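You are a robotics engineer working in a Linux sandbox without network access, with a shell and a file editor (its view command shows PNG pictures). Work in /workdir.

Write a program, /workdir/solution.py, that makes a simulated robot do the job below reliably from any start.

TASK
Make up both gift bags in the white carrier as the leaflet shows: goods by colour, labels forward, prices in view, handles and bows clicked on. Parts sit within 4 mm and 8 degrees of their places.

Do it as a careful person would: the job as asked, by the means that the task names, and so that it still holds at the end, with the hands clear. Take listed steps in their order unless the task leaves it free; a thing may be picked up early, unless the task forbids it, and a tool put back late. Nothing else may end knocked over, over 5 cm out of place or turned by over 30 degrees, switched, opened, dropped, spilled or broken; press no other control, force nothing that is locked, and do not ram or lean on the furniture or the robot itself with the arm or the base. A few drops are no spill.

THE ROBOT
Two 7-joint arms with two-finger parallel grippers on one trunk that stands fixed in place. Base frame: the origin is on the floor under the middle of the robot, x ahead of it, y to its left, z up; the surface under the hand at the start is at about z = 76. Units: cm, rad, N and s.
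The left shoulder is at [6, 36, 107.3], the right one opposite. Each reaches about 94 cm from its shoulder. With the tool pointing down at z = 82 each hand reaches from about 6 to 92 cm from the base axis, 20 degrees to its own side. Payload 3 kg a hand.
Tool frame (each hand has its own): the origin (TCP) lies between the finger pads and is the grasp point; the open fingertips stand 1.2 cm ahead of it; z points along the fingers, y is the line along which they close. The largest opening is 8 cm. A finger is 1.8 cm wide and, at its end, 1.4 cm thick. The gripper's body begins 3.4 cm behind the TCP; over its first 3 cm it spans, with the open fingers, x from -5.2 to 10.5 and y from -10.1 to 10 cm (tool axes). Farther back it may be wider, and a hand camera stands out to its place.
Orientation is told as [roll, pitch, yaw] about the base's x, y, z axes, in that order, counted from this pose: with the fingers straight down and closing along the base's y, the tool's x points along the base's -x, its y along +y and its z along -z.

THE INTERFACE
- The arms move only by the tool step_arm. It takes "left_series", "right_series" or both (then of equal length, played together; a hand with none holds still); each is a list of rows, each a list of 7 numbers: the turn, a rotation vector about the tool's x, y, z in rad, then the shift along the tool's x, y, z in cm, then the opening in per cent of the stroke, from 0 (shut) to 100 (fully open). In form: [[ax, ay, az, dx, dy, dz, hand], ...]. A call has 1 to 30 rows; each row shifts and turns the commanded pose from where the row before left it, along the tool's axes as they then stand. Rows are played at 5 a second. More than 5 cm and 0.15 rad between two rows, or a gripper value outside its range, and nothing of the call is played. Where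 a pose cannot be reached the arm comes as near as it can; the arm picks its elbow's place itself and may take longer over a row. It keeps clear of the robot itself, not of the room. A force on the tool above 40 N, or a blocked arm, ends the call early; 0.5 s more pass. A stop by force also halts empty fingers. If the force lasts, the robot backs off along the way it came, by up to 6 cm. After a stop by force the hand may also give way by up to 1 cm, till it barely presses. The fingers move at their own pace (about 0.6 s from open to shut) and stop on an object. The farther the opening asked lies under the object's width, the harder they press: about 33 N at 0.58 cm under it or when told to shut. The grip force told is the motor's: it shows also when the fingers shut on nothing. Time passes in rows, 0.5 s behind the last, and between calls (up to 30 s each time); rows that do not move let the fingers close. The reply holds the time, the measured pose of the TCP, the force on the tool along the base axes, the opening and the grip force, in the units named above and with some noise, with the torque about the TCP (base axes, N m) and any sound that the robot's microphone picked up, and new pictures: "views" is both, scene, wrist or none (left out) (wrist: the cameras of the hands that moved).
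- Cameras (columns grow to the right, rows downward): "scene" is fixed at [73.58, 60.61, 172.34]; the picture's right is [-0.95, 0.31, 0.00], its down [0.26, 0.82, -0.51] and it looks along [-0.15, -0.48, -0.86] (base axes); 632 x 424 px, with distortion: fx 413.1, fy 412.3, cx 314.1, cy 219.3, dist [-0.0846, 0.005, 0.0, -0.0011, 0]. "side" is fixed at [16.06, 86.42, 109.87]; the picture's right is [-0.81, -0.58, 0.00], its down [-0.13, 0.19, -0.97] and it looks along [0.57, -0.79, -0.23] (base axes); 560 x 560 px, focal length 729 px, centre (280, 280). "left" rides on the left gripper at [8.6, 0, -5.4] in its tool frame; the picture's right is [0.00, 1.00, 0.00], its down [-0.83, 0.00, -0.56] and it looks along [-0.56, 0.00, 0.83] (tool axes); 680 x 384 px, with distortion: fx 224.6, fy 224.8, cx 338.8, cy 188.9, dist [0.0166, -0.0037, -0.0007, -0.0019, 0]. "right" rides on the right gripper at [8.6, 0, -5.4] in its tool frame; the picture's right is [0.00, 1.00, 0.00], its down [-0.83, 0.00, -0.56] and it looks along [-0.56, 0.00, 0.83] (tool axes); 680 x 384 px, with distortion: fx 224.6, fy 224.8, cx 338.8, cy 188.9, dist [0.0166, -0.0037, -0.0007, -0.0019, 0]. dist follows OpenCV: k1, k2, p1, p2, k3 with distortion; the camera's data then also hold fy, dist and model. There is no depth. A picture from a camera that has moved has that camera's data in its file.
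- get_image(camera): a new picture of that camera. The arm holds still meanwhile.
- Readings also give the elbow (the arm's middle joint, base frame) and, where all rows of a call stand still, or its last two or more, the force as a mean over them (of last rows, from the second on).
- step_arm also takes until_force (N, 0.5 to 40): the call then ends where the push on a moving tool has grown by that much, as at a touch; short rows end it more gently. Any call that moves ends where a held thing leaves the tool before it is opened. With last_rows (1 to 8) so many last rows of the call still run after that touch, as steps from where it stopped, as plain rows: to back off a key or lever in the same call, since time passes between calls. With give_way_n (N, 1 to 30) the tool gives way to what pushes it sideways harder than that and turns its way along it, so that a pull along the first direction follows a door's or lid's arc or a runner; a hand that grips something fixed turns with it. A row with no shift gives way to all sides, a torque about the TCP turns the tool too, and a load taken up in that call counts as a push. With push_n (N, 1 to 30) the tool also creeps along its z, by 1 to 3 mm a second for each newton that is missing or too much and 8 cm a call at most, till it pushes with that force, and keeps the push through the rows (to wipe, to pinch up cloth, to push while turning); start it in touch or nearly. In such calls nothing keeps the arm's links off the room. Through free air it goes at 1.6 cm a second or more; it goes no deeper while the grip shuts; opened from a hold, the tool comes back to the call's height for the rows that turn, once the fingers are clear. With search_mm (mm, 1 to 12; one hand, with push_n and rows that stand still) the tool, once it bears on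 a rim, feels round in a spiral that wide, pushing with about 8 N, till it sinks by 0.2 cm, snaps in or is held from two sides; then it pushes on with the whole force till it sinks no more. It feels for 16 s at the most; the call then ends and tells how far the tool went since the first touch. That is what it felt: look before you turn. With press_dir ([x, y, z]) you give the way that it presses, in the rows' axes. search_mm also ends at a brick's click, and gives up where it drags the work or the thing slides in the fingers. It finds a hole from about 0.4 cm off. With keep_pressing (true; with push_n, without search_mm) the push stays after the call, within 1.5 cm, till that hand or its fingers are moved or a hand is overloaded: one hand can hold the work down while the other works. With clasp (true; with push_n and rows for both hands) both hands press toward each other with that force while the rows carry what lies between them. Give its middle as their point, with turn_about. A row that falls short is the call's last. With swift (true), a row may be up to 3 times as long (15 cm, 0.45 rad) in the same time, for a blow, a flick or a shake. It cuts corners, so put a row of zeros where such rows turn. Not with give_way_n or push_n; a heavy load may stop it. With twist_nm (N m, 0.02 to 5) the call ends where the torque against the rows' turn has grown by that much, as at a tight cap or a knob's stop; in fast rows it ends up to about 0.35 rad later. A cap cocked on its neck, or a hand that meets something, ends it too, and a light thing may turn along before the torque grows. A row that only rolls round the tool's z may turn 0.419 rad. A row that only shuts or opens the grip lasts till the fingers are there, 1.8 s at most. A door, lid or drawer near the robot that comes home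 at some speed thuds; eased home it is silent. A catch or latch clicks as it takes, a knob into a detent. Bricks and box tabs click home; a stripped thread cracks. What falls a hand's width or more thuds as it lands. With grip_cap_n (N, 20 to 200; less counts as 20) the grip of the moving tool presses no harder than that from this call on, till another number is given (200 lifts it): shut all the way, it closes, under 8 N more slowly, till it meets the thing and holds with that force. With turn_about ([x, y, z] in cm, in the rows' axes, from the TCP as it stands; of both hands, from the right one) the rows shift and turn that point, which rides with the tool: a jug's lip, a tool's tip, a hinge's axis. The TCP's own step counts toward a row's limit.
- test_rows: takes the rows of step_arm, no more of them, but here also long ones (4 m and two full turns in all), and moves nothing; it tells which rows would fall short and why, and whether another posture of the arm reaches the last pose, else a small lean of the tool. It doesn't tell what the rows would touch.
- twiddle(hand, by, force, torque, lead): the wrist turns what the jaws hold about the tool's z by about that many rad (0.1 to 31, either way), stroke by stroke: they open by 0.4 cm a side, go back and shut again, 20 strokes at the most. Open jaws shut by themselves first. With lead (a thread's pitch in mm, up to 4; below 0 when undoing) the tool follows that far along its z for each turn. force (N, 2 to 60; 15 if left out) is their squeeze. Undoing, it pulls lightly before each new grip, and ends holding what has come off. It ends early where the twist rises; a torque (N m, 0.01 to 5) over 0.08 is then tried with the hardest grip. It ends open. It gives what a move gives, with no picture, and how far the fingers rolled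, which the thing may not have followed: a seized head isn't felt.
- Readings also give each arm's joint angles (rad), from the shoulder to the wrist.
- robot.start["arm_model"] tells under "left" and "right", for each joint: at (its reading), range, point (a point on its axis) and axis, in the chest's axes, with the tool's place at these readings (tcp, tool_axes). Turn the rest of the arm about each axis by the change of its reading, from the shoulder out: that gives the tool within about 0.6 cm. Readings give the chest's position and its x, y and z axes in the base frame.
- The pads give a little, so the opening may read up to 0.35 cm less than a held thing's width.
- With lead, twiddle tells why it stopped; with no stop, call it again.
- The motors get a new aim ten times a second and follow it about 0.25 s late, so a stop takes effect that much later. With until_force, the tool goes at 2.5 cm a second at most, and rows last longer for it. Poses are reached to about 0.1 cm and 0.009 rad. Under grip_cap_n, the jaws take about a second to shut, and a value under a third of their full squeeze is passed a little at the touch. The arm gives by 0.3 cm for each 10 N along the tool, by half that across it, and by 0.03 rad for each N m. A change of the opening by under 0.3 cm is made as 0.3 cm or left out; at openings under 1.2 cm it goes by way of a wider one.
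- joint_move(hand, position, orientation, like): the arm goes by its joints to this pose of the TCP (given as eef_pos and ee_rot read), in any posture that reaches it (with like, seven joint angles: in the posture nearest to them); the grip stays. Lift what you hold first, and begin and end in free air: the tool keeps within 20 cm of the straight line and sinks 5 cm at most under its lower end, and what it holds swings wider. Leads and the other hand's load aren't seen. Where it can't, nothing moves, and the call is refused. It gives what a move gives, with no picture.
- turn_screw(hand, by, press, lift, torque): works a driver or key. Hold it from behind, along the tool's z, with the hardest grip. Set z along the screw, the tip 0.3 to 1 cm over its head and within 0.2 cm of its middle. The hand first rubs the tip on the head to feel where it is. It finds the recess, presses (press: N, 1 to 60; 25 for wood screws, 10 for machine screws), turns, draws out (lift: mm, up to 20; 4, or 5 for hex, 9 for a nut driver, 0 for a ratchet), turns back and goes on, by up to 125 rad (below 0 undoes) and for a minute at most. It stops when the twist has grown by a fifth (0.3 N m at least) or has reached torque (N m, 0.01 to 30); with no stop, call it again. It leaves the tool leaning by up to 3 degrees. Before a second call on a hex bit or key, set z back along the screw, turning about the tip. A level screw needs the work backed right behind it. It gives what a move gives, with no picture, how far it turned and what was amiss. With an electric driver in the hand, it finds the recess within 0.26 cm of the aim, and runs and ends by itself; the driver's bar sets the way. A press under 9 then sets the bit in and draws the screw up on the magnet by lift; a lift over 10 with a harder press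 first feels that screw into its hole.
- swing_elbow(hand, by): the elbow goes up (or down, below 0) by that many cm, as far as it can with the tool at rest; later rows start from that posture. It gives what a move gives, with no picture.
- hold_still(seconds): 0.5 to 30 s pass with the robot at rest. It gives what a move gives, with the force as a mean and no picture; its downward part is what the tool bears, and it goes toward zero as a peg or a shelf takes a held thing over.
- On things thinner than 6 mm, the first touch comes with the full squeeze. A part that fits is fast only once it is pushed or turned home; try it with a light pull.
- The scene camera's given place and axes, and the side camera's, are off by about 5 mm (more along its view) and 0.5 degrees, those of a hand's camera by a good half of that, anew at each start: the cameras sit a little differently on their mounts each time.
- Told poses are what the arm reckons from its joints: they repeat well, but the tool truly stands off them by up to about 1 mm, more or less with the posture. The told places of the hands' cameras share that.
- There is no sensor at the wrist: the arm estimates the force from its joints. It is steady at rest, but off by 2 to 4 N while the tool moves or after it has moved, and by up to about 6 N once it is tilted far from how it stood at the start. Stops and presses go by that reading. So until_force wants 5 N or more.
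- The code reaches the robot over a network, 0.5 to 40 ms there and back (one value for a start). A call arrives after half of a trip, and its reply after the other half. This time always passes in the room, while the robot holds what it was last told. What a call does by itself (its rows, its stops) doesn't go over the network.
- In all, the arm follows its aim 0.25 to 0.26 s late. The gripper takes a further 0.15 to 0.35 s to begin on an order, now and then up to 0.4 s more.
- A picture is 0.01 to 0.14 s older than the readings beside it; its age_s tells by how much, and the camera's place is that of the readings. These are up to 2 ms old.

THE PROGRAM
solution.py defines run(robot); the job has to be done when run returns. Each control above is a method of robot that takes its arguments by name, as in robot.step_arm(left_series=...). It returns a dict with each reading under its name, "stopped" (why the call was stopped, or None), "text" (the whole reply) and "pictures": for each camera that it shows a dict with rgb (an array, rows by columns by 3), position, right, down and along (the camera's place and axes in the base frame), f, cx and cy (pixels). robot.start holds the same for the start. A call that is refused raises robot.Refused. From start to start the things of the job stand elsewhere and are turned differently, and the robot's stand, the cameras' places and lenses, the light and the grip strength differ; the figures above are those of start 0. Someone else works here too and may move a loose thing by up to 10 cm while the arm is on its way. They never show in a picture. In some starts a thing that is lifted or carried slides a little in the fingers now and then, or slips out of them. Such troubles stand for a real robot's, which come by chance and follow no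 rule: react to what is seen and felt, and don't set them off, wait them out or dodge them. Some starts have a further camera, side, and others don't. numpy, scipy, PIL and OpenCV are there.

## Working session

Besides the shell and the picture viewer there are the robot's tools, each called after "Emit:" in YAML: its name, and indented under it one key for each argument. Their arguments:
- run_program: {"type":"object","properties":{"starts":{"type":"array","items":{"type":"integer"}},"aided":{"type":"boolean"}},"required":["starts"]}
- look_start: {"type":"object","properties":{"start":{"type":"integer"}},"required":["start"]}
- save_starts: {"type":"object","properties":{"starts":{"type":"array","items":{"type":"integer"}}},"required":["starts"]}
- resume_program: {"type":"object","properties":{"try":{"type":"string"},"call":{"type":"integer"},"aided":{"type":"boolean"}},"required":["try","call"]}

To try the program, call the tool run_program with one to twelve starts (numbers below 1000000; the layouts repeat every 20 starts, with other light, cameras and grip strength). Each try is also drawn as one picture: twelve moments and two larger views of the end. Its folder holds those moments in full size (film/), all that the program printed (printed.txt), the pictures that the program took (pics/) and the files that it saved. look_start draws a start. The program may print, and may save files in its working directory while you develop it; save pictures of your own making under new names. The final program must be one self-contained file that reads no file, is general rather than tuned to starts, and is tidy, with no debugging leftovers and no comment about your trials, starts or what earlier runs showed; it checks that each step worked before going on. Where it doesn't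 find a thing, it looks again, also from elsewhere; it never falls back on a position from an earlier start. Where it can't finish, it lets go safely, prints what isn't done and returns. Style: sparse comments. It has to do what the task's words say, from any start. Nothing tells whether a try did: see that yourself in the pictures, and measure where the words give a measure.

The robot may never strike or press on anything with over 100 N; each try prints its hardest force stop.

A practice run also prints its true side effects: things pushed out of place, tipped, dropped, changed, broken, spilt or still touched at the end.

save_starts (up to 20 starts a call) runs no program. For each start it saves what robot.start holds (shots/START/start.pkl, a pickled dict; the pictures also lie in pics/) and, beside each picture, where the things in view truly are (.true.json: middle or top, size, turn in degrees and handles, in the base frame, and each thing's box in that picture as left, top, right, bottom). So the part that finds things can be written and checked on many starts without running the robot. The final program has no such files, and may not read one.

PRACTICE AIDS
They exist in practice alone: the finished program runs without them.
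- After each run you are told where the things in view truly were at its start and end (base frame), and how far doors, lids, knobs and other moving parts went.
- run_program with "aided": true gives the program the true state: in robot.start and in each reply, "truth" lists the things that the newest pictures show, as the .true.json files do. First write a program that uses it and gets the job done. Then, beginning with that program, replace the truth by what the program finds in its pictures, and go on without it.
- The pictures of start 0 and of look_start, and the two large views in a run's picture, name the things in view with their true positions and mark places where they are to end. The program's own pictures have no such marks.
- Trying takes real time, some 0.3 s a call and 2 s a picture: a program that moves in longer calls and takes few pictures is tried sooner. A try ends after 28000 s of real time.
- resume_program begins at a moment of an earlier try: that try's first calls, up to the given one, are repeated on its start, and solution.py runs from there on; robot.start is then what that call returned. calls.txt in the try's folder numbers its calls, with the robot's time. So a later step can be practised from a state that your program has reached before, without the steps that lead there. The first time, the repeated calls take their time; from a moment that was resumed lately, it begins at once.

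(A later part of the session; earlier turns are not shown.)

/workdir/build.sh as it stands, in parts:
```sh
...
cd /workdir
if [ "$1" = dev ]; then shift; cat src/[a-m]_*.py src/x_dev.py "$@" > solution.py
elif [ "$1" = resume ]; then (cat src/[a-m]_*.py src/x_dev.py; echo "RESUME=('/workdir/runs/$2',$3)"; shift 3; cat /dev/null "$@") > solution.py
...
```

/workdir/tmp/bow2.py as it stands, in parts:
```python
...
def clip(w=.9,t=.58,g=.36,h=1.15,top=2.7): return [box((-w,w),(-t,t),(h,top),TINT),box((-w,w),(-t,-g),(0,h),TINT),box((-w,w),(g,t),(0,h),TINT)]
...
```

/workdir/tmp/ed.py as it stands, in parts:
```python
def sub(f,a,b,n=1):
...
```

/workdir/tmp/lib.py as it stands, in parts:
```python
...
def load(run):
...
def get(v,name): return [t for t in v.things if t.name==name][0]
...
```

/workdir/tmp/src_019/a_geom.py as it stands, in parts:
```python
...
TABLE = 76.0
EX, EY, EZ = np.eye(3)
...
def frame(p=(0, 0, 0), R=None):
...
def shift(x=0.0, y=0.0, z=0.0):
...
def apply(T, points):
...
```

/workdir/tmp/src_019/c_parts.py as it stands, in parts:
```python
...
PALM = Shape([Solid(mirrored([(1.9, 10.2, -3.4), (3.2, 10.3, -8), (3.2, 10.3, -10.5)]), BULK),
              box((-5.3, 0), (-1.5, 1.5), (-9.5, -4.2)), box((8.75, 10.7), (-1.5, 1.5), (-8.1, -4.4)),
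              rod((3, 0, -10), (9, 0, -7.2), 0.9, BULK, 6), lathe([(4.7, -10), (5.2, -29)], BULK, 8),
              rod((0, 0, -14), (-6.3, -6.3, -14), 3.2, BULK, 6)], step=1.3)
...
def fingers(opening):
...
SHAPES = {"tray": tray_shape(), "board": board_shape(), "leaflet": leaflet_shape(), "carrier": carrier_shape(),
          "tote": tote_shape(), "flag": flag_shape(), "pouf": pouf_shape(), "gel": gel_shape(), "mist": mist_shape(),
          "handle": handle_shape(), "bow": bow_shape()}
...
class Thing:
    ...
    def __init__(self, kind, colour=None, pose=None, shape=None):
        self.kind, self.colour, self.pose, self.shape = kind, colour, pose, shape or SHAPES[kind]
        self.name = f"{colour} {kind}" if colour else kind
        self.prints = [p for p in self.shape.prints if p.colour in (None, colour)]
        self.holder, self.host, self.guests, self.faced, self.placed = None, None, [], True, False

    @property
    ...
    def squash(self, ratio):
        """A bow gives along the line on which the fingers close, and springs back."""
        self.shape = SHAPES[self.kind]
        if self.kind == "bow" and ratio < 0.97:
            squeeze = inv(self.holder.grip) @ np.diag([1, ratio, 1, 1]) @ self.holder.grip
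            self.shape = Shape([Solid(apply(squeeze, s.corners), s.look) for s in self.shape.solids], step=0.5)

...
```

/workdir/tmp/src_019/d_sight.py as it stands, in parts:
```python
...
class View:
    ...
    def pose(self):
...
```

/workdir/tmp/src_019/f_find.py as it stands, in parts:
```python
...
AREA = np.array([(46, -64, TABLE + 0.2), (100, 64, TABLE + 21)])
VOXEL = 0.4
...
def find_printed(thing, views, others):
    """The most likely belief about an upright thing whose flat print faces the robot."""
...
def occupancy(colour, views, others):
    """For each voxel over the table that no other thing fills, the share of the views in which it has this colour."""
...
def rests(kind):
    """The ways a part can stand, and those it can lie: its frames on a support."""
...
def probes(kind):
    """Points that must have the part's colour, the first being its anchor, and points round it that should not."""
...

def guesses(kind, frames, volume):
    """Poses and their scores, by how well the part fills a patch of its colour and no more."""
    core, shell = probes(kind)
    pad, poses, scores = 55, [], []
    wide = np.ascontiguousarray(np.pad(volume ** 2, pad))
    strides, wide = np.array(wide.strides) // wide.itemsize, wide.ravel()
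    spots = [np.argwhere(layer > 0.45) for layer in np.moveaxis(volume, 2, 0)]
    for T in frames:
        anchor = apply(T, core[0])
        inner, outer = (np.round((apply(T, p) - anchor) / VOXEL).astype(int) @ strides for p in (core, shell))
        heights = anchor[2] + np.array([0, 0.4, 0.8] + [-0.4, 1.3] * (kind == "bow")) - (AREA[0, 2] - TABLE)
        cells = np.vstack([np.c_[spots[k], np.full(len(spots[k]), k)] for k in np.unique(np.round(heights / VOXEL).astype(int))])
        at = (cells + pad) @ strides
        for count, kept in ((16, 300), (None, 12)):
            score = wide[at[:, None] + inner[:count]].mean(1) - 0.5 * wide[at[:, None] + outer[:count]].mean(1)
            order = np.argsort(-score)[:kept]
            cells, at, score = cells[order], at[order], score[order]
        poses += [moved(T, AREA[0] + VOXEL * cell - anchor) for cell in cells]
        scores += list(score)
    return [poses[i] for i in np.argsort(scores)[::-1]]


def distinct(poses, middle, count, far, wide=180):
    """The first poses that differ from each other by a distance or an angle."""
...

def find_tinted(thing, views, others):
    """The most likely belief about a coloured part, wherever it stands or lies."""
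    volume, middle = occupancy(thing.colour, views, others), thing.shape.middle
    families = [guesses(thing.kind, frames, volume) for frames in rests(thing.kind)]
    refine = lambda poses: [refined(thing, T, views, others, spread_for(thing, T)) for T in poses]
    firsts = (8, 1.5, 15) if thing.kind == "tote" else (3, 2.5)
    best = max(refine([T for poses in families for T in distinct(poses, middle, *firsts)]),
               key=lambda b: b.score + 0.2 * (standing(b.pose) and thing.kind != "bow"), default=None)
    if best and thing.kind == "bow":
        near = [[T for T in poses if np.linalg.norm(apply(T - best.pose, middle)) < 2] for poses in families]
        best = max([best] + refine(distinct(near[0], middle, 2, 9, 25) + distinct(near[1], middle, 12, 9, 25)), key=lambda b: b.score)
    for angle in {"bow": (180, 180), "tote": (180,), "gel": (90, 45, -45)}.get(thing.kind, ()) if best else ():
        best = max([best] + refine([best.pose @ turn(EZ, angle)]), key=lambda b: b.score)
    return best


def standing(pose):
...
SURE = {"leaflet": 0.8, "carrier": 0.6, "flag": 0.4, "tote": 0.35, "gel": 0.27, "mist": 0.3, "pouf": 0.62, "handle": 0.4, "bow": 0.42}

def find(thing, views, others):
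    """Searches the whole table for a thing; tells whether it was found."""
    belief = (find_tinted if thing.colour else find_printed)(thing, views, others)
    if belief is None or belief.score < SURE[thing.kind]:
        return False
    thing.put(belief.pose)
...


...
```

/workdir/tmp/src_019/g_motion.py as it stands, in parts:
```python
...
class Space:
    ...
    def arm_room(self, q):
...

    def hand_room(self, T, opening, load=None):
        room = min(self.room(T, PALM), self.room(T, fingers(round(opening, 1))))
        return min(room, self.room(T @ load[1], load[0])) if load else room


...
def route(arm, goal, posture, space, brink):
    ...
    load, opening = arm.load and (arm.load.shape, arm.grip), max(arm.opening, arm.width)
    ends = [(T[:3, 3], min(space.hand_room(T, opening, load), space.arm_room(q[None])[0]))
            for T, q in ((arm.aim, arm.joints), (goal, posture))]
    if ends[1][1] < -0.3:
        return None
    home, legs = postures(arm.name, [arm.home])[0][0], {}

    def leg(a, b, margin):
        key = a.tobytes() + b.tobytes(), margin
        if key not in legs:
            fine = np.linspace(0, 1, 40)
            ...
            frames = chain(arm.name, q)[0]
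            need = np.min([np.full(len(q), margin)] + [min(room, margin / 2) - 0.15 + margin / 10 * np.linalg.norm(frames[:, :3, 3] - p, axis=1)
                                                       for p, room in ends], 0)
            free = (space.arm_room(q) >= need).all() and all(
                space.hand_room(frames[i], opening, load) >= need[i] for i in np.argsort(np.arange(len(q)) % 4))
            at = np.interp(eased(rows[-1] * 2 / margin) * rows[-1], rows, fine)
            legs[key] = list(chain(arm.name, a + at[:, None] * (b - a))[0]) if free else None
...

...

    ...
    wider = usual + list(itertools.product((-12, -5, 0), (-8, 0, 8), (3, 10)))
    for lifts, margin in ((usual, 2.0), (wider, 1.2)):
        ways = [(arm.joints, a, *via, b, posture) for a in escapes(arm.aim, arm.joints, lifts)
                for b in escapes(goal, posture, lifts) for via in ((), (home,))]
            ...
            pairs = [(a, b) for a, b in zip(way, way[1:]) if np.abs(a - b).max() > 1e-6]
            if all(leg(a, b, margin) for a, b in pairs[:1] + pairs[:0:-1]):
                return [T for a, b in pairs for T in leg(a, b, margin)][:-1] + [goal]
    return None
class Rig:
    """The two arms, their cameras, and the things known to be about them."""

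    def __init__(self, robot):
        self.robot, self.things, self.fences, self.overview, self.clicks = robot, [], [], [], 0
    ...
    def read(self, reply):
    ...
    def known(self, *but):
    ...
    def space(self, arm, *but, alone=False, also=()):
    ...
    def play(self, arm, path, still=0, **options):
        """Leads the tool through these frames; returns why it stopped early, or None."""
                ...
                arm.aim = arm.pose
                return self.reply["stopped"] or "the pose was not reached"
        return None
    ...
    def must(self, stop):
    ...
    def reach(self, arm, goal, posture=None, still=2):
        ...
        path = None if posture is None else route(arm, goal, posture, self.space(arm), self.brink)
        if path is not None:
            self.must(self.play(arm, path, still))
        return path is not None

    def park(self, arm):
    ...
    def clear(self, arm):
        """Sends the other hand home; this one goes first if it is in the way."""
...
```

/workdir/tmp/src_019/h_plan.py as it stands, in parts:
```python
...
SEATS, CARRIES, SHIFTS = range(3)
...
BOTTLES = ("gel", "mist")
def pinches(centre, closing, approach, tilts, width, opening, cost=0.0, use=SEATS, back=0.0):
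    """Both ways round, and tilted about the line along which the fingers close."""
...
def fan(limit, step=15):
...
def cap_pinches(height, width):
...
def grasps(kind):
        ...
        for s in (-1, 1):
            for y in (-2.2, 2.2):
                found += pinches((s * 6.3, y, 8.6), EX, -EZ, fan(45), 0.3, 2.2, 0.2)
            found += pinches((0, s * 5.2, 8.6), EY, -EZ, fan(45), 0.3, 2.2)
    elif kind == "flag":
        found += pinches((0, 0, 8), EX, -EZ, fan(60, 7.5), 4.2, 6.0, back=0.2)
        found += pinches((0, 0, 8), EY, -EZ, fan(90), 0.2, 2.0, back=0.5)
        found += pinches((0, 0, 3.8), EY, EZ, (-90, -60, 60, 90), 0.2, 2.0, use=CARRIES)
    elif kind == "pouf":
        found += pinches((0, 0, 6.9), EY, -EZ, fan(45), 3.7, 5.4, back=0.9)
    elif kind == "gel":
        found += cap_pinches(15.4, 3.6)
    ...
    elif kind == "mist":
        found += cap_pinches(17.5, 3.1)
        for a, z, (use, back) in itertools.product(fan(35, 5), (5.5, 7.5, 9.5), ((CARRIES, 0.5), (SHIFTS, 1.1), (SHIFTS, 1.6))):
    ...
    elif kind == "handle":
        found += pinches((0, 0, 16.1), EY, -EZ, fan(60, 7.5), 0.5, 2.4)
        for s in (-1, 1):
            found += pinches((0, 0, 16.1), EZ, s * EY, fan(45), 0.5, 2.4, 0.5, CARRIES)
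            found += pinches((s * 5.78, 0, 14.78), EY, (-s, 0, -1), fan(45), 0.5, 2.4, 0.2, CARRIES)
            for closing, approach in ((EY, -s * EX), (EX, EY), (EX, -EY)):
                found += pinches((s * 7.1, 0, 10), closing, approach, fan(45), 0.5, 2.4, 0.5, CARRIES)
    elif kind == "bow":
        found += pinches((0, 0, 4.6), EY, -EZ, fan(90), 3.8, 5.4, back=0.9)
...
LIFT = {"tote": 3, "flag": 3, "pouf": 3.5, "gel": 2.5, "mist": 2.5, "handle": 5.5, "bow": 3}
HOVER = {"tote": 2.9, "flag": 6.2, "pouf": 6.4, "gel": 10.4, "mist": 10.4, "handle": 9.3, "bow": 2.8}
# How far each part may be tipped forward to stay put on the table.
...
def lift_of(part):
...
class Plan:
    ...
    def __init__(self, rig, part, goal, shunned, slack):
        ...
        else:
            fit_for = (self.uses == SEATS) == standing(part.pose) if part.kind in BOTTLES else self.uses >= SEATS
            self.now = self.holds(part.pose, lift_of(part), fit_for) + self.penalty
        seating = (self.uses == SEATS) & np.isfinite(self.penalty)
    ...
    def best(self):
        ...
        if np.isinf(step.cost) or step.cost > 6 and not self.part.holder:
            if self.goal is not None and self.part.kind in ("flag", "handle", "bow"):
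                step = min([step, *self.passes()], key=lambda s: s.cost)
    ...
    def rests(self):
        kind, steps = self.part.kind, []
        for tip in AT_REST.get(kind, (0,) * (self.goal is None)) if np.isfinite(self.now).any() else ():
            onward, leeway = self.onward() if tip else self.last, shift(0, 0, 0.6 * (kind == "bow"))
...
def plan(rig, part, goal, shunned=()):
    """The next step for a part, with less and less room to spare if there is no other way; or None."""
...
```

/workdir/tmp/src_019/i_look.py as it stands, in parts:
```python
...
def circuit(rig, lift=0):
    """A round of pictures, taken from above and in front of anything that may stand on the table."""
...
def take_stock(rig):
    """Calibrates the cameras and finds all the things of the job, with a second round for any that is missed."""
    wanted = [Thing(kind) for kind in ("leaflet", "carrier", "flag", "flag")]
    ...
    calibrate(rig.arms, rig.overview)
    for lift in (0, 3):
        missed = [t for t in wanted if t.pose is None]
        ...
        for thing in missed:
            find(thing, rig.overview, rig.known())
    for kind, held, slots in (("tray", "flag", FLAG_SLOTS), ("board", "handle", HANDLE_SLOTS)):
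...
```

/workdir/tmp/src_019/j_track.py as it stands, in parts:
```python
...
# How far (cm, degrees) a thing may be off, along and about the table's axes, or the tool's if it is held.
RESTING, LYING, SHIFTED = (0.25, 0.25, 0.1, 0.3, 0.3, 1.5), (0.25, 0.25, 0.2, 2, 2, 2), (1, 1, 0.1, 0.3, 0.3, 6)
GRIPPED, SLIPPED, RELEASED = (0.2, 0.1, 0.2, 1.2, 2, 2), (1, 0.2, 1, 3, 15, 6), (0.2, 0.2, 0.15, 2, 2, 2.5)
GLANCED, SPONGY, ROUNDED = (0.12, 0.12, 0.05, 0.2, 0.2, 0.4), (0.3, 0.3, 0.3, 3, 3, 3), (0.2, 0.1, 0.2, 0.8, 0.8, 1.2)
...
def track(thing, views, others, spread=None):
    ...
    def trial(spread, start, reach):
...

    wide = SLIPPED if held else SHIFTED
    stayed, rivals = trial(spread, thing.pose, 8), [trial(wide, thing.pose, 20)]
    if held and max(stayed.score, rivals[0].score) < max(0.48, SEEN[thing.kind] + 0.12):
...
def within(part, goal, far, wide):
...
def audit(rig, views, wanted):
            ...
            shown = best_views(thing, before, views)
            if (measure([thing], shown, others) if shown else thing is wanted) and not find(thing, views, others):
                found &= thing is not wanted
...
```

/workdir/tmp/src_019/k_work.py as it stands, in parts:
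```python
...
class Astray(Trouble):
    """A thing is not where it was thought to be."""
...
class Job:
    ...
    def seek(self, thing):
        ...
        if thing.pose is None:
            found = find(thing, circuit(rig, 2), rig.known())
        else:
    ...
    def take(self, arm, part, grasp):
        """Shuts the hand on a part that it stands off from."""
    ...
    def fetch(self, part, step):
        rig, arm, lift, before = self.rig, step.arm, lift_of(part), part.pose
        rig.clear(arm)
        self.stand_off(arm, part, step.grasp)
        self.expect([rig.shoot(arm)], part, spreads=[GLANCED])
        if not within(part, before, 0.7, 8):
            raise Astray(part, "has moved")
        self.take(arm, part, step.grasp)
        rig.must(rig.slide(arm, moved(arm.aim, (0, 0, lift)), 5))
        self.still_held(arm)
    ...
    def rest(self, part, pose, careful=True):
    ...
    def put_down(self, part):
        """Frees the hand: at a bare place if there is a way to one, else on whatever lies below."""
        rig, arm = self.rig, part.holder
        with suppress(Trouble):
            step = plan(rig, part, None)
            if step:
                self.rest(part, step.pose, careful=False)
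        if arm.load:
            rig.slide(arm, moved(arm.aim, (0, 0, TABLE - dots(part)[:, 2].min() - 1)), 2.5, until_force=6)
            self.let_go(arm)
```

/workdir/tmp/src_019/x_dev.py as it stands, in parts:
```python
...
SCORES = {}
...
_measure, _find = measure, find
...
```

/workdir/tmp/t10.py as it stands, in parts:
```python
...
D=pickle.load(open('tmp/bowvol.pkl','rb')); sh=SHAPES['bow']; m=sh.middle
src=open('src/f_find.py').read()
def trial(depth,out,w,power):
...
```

View /workdir/tmp/o.png

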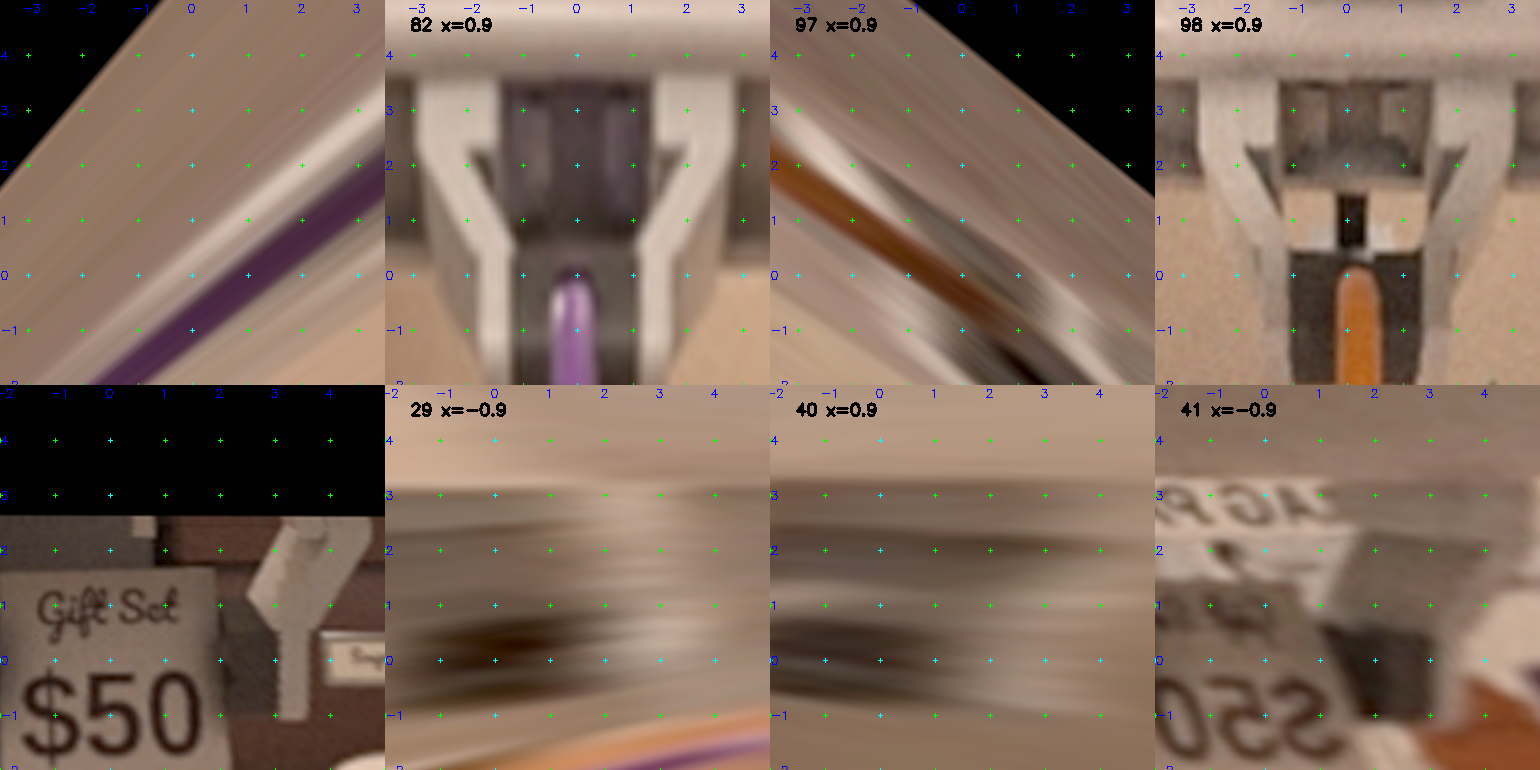

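```bash
cd /workdir && cat tmp/ed.py && cat > tmp/e8a.py <<'E'
exec(open('/workdir/tmp/ed.py').read())
# ---- grasps
sub('h_plan.py','''            for y in (-2.2, 2.2):
                found += pinches((s * 6.3, y, 8.6), EX, -EZ, fan(45), 0.3, 2.2, 0.2)
            found += pinches((0, s * 5.2, 8.6), EY, -EZ, fan(45), 0.3, 2.2)
''','''            for y, z in ((-2.2, 8.6), (2.2, 8.6), (2.2, 7.2)):
                found += pinches((s * 6.3, y, z), EX, -EZ, fan(45), 0.3, 2.2, z - 6.9)
        for y, z in ((-5.2, 8.6), (5.2, 8.6), (5.2, 7.2)):
            found += pinches((0, y, z), EY, -EZ, fan(45), 0.3, 2.2, z - 7.2)
''')
sub('h_plan.py','''        found += pinches((0, 0, 8), EX, -EZ, fan(60, 7.5), 4.2, 6.0, back=0.2)
        found += pinches((0, 0, 8), EY, -EZ, fan(90), 0.2, 2.0, back=0.5)
''','''        for z in (7, 8.2):
            found += pinches((0, 0, z), EX, -EZ, fan(60, 7.5), 4.2, 6.0, z - 7)
            found += pinches((0, 0, z), EY, -EZ, fan(90), 0.2, 2.0, z - 7)
''')
sub('h_plan.py','''        found += pinches((0, 0, 6.9), EY, -EZ, fan(45), 3.7, 5.4, back=0.9)
''','''        for z in (6.1, 6.9):
            found += pinches((0, 0, z), EY, -EZ, fan(45), 3.8, 5.4, 2 * (z - 6.1), back=0.9)
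        for back in (0.3, 0.9):
            found += pinches((0, 0, 4.5), EX, -EZ, fan(165), 7.0, 8, 1 + back, CARRIES, back)
        for back in (0.8, 1.6, 2.4):
            found += pinches((0, 0, 4.5), EY, EZ, fan(135), 4.0, 5.4, back, CARRIES, back)
''')
sub('h_plan.py','cap_pinches(17.5, 3.1)','cap_pinches(16.9, 3.1)')
sub('h_plan.py','''        found += pinches((0, 0, 16.1), EY, -EZ, fan(60, 7.5), 0.5, 2.4)
        for s in (-1, 1):
            found += pinches((0, 0, 16.1), EZ, s * EY, fan(45), 0.5, 2.4, 0.5, CARRIES)
            found += pinches((s * 5.78, 0, 14.78), EY, (-s, 0, -1), fan(45), 0.5, 2.4, 0.2, CARRIES)
            for closing, approach in ((EY, -s * EX), (EX, EY), (EX, -EY)):
                found += pinches((s * 7.1, 0, 10), closing, approach, fan(45), 0.5, 2.4, 0.5, CARRIES)
''','''        found += pinches((0, 0, 16.1), EY, -EZ, fan(60, 7.5), 0.5, 2.4, back=-0.3)
        for s in (-1, 1):
            found += pinches((s * 5.78, 0, 14.78), EY, (-s, 0, -1), fan(45), 0.5, 2.4, 0.2, CARRIES)
            found += pinches((s * 7.1, 0, 10), EY, -s * EX, fan(45), 0.5, 2.4, 0.5, CARRIES)
            for (centre, closing), back in itertools.product((((0, 0, 16.1), EZ), ((7.1, 0, 10), EX), ((-7.1, 0, 10), EX)), (0, 1)):
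                found += pinches(centre, closing, s * EY, fan(45 * (1 - back)), 0.5, 2.4, 0.5 + 2 * back, CARRIES, back)
''')
sub('h_plan.py','HOVER = {"tote": 2.9, "flag": 6.2, "pouf": 6.4, "gel": 10.4, "mist": 10.4, "handle": 9.3, "bow": 2.8}',
 'HOVER = {"tote": 4.2, "flag": 6.2, "pouf": 6.4, "gel": 12, "mist": 12, "handle": 9.3, "bow": 3.8}')
sub('h_plan.py','''            fit_for = (self.uses == SEATS) == standing(part.pose) if part.kind in BOTTLES else self.uses >= SEATS
''','''            fit_for = (self.uses == SEATS) | (part.kind not in (*BOTTLES, "pouf") or not standing(part.pose))
''')
sub('h_plan.py','''if self.goal is not None and self.part.kind in ("flag", "handle", "bow"):''','''if self.goal is not None and self.part.kind in ("flag", "pouf", "handle", "bow"):''')
sub('h_plan.py','''AT_REST.get(kind, (0,) * (self.goal is None)) if''','''AT_REST.get(kind, ()) if''')
sub('c_parts.py','''        """A bow gives along the line on which the fingers close, and springs back."""''','''        """A soft part gives along the line on which the fingers close, and springs back."""''')
sub('c_parts.py','''if self.kind == "bow" and ratio < 0.97:''','''if self.kind == "bow" and ratio < 0.97:''')
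# ---- tracking
sub('j_track.py','(1, 1, 0.1, 0.3, 0.3, 6)\nGRIPPED','(1, 1, 0.05, 0.3, 0.3, 6)\nGRIPPED')
sub('j_track.py','''    wide = SLIPPED if held else SHIFTED
''','''    if spread is GLANCED:
        return trial(spread, thing.pose, 8)
    wide = SLIPPED if held else SHIFTED
''')
sub('k_work.py','''        rig, arm, lift, before = self.rig, step.arm, lift_of(part), part.pose
''','''        rig, arm, lift = self.rig, step.arm, lift_of(part)
''')
sub('k_work.py','''        if not within(part, before, 0.7, 8):
            raise Astray(part, "has moved")
        self.take(arm, part, step.grasp)
''','''        part.origin = part.pose
        self.take(arm, part, step.grasp)
''')
sub('c_parts.py','''        self.holder, self.host, self.guests, self.faced, self.placed = None, None, [], True, False
''','''        self.holder = self.host = self.origin = None
        self.guests, self.faced, self.placed = [], True, False
''')
sub('k_work.py','''        """Frees the hand: at a bare place if there is a way to one, else on whatever lies below."""
        rig, arm = self.rig, part.holder
        with suppress(Trouble):
            step = plan(rig, part, None)
            if step:
                self.rest(part, step.pose, careful=False)
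        if arm.load:
''','''        """Frees the hand: at a bare place, or where the part came from, or else on whatever lies below."""
        rig, arm, step = self.rig, part.holder, plan(self.rig, part, None)
        with suppress(Trouble):
            self.rest(part, step.pose if step else part.origin, careful=False)
        if arm.load:
''')
# ---- routes
sub('g_motion.py','''    def hand_room(self, T, opening, load=None):
        room = min(self.room(T, PALM), self.room(T, fingers(round(opening, 1))))
        return min(room, self.room(T @ load[1], load[0])) if load else room
''','''    def hand_room(self, T, opening, load=None, sag=0):
        """The clearance of the hand and its load (shape, grip), also if that should slide down by the sag."""
        room = min(self.room(T, PALM), self.room(T, fingers(round(opening, 1))))
        if load:
            room = min(room, self.room(T @ load[1], load[0]))
        if load and sag > 1:
            room = min(room, self.room(shift(0, 0, -sag) @ T @ load[1], load[0]) + 1)
        return room
''')
sub('g_motion.py','''    def leg(a, b, margin):
        key = a.tobytes() + b.tobytes(), margin
''','''    def leg(a, b, margin, sag):
        key = a.tobytes() + b.tobytes(), margin, sag
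''')
sub('g_motion.py','''            need = np.min([np.full(len(q), margin)] + [min(room, margin / 2) - 0.15 + margin / 10 * np.linalg.norm(frames[:, :3, 3] - p, axis=1)
                                                       for p, room in ends], 0)
            free = (space.arm_room(q) >= need).all() and all(
                space.hand_room(frames[i], opening, load) >= need[i] for i in np.argsort(np.arange(len(q)) % 4))
''','''            away = frames[:, None, :3, 3] - places
            need = (np.minimum(rooms, margin / 2) - 0.15 + margin / 10 * np.linalg.norm(away, axis=2)).min(1).clip(None, margin)
            sags = np.linalg.norm(away[..., :2], axis=2).min(1).clip(0, sag)
            free = (space.arm_room(q) >= need).all() and all(
                space.hand_room(frames[i], opening, load, sags[i]) >= need[i] for i in np.argsort(np.arange(len(q)) % 4))
''')
sub('g_motion.py','''    ends = [(T[:3, 3], min(space.hand_room(T, opening, load), space.arm_room(q[None])[0]))
            for T, q in ((arm.aim, arm.joints), (goal, posture))]
    if ends[1][1] < -0.3:
''','''    places = np.array([arm.aim[:3, 3], goal[:3, 3]])
    rooms = np.minimum([space.hand_room(T, opening, load) for T in (arm.aim, goal)], space.arm_room(np.array([arm.joints, posture])))
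    if rooms[1] < -0.3:
''')
sub('g_motion.py','''    for lifts, margin in ((usual, 2.0), (wider, 1.2)):
''','''    for lifts, *spare in [(usual, 2.0, 3)] + [(wider, 1.2, 3)] * bool(load) + [(wider, 1.2, 0)]:
''')
sub('g_motion.py','''all(leg(a, b, margin) for a, b''','''all(leg(a, b, *spare) for a, b''')
sub('g_motion.py','''for T in leg(a, b, margin)][:-1]''','''for T in leg(a, b, *spare)][:-1]''')
sub('g_motion.py','''                return self.reply["stopped"] or "the pose was not reached"''','''                return self.reply["stopped"] or self.SHORT''')
sub('g_motion.py','''    """The two arms, their cameras, and the things known to be about them."""
''','''    """The two arms, their cameras, and the things known to be about them."""
    SHORT = "the pose was not reached"
''')
sub('g_motion.py','''        if path is not None:
            self.must(self.play(arm, path, still))
        return path is not None
''','''        stop = self.SHORT if path is None else self.play(arm, path, still)
        self.must(stop != self.SHORT and stop)
        return not stop
''')
E
python tmp/e8a.py; cat tmp/plan.py; cat src/b_shapes.py | sed -n '1,110p'
```

```text
def sub(f,a,b,n=1):
    f='/workdir/src/'+f; s=open(f).read(); assert a in s,(f,a); open(f,'w').write(s.replace(a,b,n))
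exec(open('tmp/lib.py').read())
RUN={int(r.split('start')[1])%20:r for r in glob.glob('runs/00[789]*')}
def world(s):
    rig=Rig(type('R',(),{'start':pickle.load(open(f'shots/{s}/start.pkl','rb'))})); rig.overview=load(RUN[s])[:16]
    D=[Thing(*t[:3]) for t in pickle.load(open(f'tmp/det{s}.pkl','rb'))]; T=[Thing(*t) for t in pickle.load(open(f'tmp/true{s}.pkl','rb'))]
    rig.things=T+[t for t in D if t.kind in('leaflet','tray','board')]; survey_table(rig)
    for t in T:
        if t.kind=='flag': t.pose=upright(*t.pose[:3,3],heading(t.pose[:3,0]))
        if t.kind=='bow' or t.kind=='mist' and not standing(t.pose):
            t.pose=[d for d in D if d.name==t.name][0].pose
            if t.kind=='mist': t.pose=t.pose@turn(EZ,heading(t.pose[2,:2])-90)
    for f,c in zip(sorted([t for t in T if t.kind=='flag'],key=lambda t:t.pose[0,3]),('orange','purple')): f.name=c+' flag'
    return rig,{t.name:t for t in rig.things}
def simulate(rig,p,goal):
    txt=''
    for _ in range(8):
        st=plan(rig,p,goal)
        if st is None: txt+='!!NONE'; break
        if not p.holder: txt+='%s(%.1f w%.1f%s)'%(st.arm.name[0].upper(),st.cost,st.grasp.width,'~'*(st.grasp.use==SHIFTS)); a,g=st.arm,st.grasp
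        elif st.action=='seat': break
        elif st.action=='rest':
            p.holder.load=None; p.holder=None; p.pose=st.pose; txt+='_%d,%d%s_'%(*p.middle[:2],'' if standing(p.pose) else 'ly')
            if goal is None and standing(p.pose): break
            continue
        else: p.holder.load=None; a,g=p.holder.other,st.taken; p.pose=st.pose; txt+='>'+a.name[0].upper()+'%.0f'%np.degrees(np.arccos(-g.frame[2,2]))
        p.holder=a; a.load=p; a.grasp=g; a.grip=inv(g.frame)
    if p.holder: p.holder.load=None; p.holder=None
    return txt
if __name__=='__main__':
  for s in map(int,sys.argv[2:]):
    rig,by=world(s); out=[]; t0=time.time()
    for p in rig.things:
        if p.kind=='mist' and not standing(p.pose) and (sys.argv[1]=='all' or 'mist' in sys.argv[1]): out.append('early '+simulate(rig,p,None))
    for k in ('tote','flag','pouf','gel','mist','handle','bow'):
        for c in (('orange','purple') if k in('tote','flag','pouf') else COLOURS):
            p=by[c+' '+k]; goal=by['carrier'].pose@POCKETS[COLOURS.index(c)] if k=='tote' else by[c+(' handle' if k=='bow' else ' tote')].pose@SEAT[k]
            if sys.argv[1]=='all' or k in sys.argv[1]: out.append(c[0]+'.'+k[:2]+' '+simulate(rig,p,goal))
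            p.pose=goal
    print(s,'%.0fs e%d'%(time.time()-t0,rig.brink),' '.join(o for o in out),flush=True)


# ---------------------------------------------------------------- shapes

TINT, PLAIN, BULK, CLEAR = range(4)


class Solid:
    """A convex piece. Its look: in the bag's colour, with plain edges, merely opaque, or see-through."""

    def __init__(self, corners, look):
        self.hull, self.look = ConvexHull(np.asarray(corners, float)), look
        self.corners = self.hull.points[self.hull.vertices]
        self.planes = self.hull.equations[np.unique(self.hull.equations.round(3) + 0.0, axis=0, return_index=True)[1]]

    def skin(self, step):
        points = []
        for a, b, c in self.hull.points[self.hull.simplices]:
            n = int(max(np.linalg.norm(b - a), np.linalg.norm(c - a), np.linalg.norm(c - b)) / step * 1.5) + 1
            i, j = np.nonzero(np.add.outer(np.arange(n + 1), np.arange(n + 1)) <= n)
            points.append(a + np.outer(i / n, b - a) + np.outer(j / n, c - a))
        return thin(np.vstack([self.corners] + points), step)

    def edges(self):
        normals = self.hull.equations[:, :3]
        return [edge(*self.hull.points[np.delete(face, k)], normals[i], normals[j], self.look)
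                for i, face in enumerate(self.hull.simplices) for k, j in enumerate(self.hull.neighbors[i])
                if j > i and normals[i] @ normals[j] < 0.9999]


def thin(points, step):
    return points[np.sort(np.unique(np.floor(points / step + 0.37), axis=0, return_index=True)[1])]


def edge(a, b, one, other, look):
    """Rows of point, tangent, both face normals and look along a straight edge."""
    n = max(1, round(np.linalg.norm(b - a) / 0.35))
    return np.c_[a + np.outer((np.arange(n) + 0.5) / n, b - a), np.tile(np.r_[unit(b - a), one, other, look], (n, 1))]


def mark(corners, normal, look=TINT):
    """The closed outline of a hole or a print on a face."""
    corners = np.asarray(corners, float)
    return np.vstack([edge(a, b, normal, normal, look) for a, b in zip(corners, np.roll(corners, -1, 0))])


def ring(x, y, z, r, sides=32, squash=1.0):
    a = (np.arange(sides) + 0.5) * 2 * np.pi / sides
    return np.c_[x + r * np.cos(a), y + r * squash * np.sin(a), np.full(sides, z)]


def box(xs, ys, zs, look=BULK):
    return Solid(list(itertools.product(xs, ys, zs)), look)


def lathe(profile, look, sides=32, squash=1.0):
    return Solid(np.vstack([ring(0, 0, z, r, sides, squash) for r, z in profile]), look)


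def rod(a, b, r, look, sides=12):
    along = unit(np.subtract(b, a))
    across = unit(np.cross(along, EY if abs(along[1]) < 0.9 else EX))
    circle = ring(0, 0, 0, r, sides) @ np.array([across, np.cross(along, across), along])
    return Solid(np.vstack([circle + a, circle + b]), look)


class Shape:
    """A rigid body made of convex pieces, with the marks and prints that it bears."""

    def __init__(self, solids, marks=(), prints=(), step=0.6):
        self.solids, self.prints = solids, prints
        self.planes, self.firsts = self.stack(solids)
        self.opaque = self.stack([s for s in solids if s.look != CLEAR])
        self.corners = np.vstack([s.corners for s in solids])
        self.low, self.high = self.corners.min(0), self.corners.max(0)
        self.middle, self.radius = (self.low + self.high) / 2, np.linalg.norm(self.high - self.low) / 2
        skin = np.vstack([s.skin(step) for s in solids])
        self.skin = skin[self.gap(skin) > -0.05]
        edges = np.vstack([np.zeros((0, 13))] + [e for s in solids if s.look < BULK for e in s.edges()])
        point, one, other = edges[:, :3], edges[:, 6:9], edges[:, 9:12]
        bare = np.minimum(self.gap(point + 0.04 * (one - 0.5 * other), self.opaque),
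                          self.gap(point + 0.04 * (other - 0.5 * one), self.opaque)) > 0
        self.edges = np.vstack([edges[bare], *marks])

    @staticmethod
    def stack(solids):
        return np.vstack([s.planes for s in solids]), np.cumsum([0] + [len(s.planes) for s in solids[:-1]])

    def gap(self, points, pieces=None):
        """How far points lie outside (never overstated); below zero inside."""
        planes, firsts = pieces or (self.planes, self.firsts)
        return np.maximum.reduceat(points @ planes[:, :3].T + planes[:, 3], firsts, 1).min(1)

    def clearance(self, T, points, limit=3.0):
        """The least gap, up to the limit, between points and this body at frame T."""
        local = (points - T[:3, 3]) @ T[:3, :3]
        local = local[((local > self.low - limit) & (local < self.high + limit)).all(1)]
        return min(limit, self.gap(local).min()) if len(local) else limit

    def hides(self, T, eye, points, grow):
        """Which points this body at frame T screens from the eye."""
        eye, points = (eye - T[:3, 3]) @ T[:3, :3], (points - T[:3, 3]) @ T[:3, :3]
        rays = points - eye
        nearest = np.clip(rays @ (self.middle - eye) / (rays ** 2).sum(1), 0, 1)[:, None] * rays + eye
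        hidden = np.linalg.norm(nearest - self.middle, axis=1) < self.radius + grow
        if hidden.any():
            planes, firsts = self.opaque
            a = planes[:, :3] @ eye + planes[:, 3] - grow
            b = points[hidden] @ planes[:, :3].T + planes[:, 3] - grow
            t = a / np.where(np.abs(a - b) < 1e-9, 1e-9, a - b)
```

```bash
cd /workdir && cat > tmp/e8b.py <<'E'
exec(open('/workdir/tmp/ed.py').read())
sub('h_plan.py','''            fit_for = (self.uses == SEATS) | (part.kind not in (*BOTTLES, "pouf") or not standing(part.pose))
''','''            fit_for = np.where(self.uses == SEATS, part.pose[2, 2] > 0.7, not standing(part.pose)) | (part.kind not in BOTTLES)
''')
sub('c_parts.py','''if self.kind == "bow" and ratio < 0.97:''','''if self.kind in ("bow", "pouf") and ratio < 0.94:''')
sub('f_find.py','''def guesses(kind, frames, volume):
    """Poses and their scores, by how well the part fills a patch of its colour and no more."""
''','''def guesses(kind, frames, volume, anyhow=False):
    """Poses, sorted by how well the part fills a patch of its colour and no more; at the frames' heights, or anyhow."""
''')
sub('f_find.py','''    for T in frames:
        anchor = apply(T, core[0])
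''','''    fullest = np.c_[np.unravel_index(np.argsort(-volume, None)[:2500], volume.shape)]
    for T in frames:
        anchor = apply(T, core[0])
''')
sub('f_find.py','''        cells = np.vstack([np.c_[spots[k], np.full(len(spots[k]), k)] for k in np.unique(np.round(heights / VOXEL).astype(int))])
''','''        cells = fullest if anyhow else np.vstack([np.c_[spots[k], np.full(len(spots[k]), k)]
                                                  for k in np.unique(np.round(heights / VOXEL).astype(int))])
''')
sub('f_find.py','''        for count, kept in ((16, 300), (None, 12)):''','''        for count, kept in ((16, 300), (None, 2 if anyhow else 12)):''')
sub('f_find.py','''def find_tinted(thing, views, others):
    """The most likely belief about a coloured part, wherever it stands or lies."""
    volume, middle = occupancy(thing.colour, views, others), thing.shape.middle
    families = [guesses(thing.kind, frames, volume) for frames in rests(thing.kind)]
''','''def tumbled(kind, volume):
    """Likely poses of a part that has fallen and may lean on anything, the best first."""
    (core, shell), random, found = probes(kind), np.random.default_rng(0), []
    turns = [frame((0, 0, 0), R) for R in Rotation.random(3000, random_state=0).as_matrix()]
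    points, weights = np.vstack([core, shell]) - core[0], np.r_[[1 / len(core)] * len(core), [-0.5 / len(shell)] * len(shell)]
    for T in distinct(guesses(kind, turns, volume, True), core[0], 30, 1.5, 20):
        R, place = T[:3, :3], apply(T, core[0])
        for size in (1, 0.8, 0.6, 0.45, 0.3, 0.2):
            steps = np.vstack([np.zeros(6), random.normal(size=(120, 6)) * size])
            Rs, places = Rotation.from_rotvec(0.12 * steps[:, 3:]).as_matrix() @ R, place + 0.3 * steps[:, :3]
            cells = (Rs @ points.T + places[..., None] - AREA[0][:, None]) / VOXEL
            scores = map_coordinates(volume, cells.swapaxes(0, 1), order=1) ** 2 @ weights
            R, place = Rs[scores.argmax()], places[scores.argmax()]
        found.append((scores.max(), frame(place - R @ core[0], R)))
    return [T for _, T in sorted(found, key=lambda f: -f[0]) if apply(T, SHAPES[kind].corners)[:, 2].min() > TABLE - 1.2]


def find_tinted(thing, views, others, fallen):
    """The most likely belief about a coloured part, wherever it stands or lies."""
    volume, middle = occupancy(thing.colour, views, others), thing.shape.middle
    families = [guesses(thing.kind, frames, volume) for frames in rests(thing.kind)]
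    odd = distinct(tumbled(thing.kind, volume), middle, 6, 1.5, 15) if fallen else []
''')
sub('f_find.py','''    best = max(refine([T for poses in families for T in distinct(poses, middle, *firsts)]),
''','''    best = max(refine(odd + [T for poses in families for T in distinct(poses, middle, *firsts)]),
''')
sub('f_find.py','''def find(thing, views, others):
    """Searches the whole table for a thing; tells whether it was found."""
    belief = (find_tinted if thing.colour else find_printed)(thing, views, others)
    if belief is None or belief.score < SURE[thing.kind]:
''','''def find(thing, views, others, margin=0.0, fallen=False):
    """Searches the whole table for a thing; tells whether it was found."""
    belief = find_tinted(thing, views, others, fallen) if thing.colour else find_printed(thing, views, others)
    if belief is None or belief.score < SURE[thing.kind] + margin:
''')
sub('i_look.py','''    """Calibrates the cameras and finds all the things of the job, with a second round for any that is missed."""''',
'''    """Calibrates the cameras and finds the things of the job, the plainest first, with a second round if one is missed."""''')
sub('i_look.py','''    for lift in (0, 3):''','''    for lift, margin in ((0, 0.17), (0, 0), (3, 0)):''')
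sub('i_look.py','''            find(thing, rig.overview, rig.known())''','''            find(thing, rig.overview, rig.known(), margin)''')
sub('j_track.py','''and not find(thing, views, others):''','''and not find(thing, views, others, fallen=True):''')
sub('k_work.py','''found = find(thing, circuit(rig, 2), rig.known())''','''found = find(thing, circuit(rig, 2), rig.known(), fallen=True)''')
sub('x_dev.py','''def find(thing, views, others):
    SCORES.clear(); r = _find(thing, views, others)''','''def find(thing, views, others, *a, **k):
    SCORES.clear(); r = _find(thing, views, others, *a, **k)''')
E
python tmp/e8b.py; sed -n 1,22p src/a_geom.py; cat build.sh
```

```text
import base64
import itertools
import zlib
from collections import namedtuple
from contextlib import suppress
from functools import lru_cache

import cv2
import numpy as np
from scipy.optimize import least_squares
from scipy.spatial import ConvexHull, cKDTree
from scipy.spatial.transform import Rotation

HANDS = ("left", "right")
COLOURS = ("purple", "orange")
TABLE = 76.0
EX, EY, EZ = np.eye(3)


# ---------------------------------------------------------------- frames

def frame(p=(0, 0, 0), R=None):
#!/bin/bash
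# build.sh -> final solution.py ; build.sh dev [FILE...] -> with dev helpers ; build.sh resume RUNDIR CALL [FILE...]
cd /workdir
if [ "$1" = dev ]; then shift; cat src/[a-m]_*.py src/x_dev.py "$@" > solution.py
elif [ "$1" = resume ]; then (cat src/[a-m]_*.py src/x_dev.py; echo "RESUME=('/workdir/runs/$2',$3)"; shift 3; cat /dev/null "$@") > solution.py
else cat src/[a-m]_*.py > solution.py; fi
python -c "import ast;ast.parse(open('/workdir/solution.py').read())" && wc -l solution.py
```

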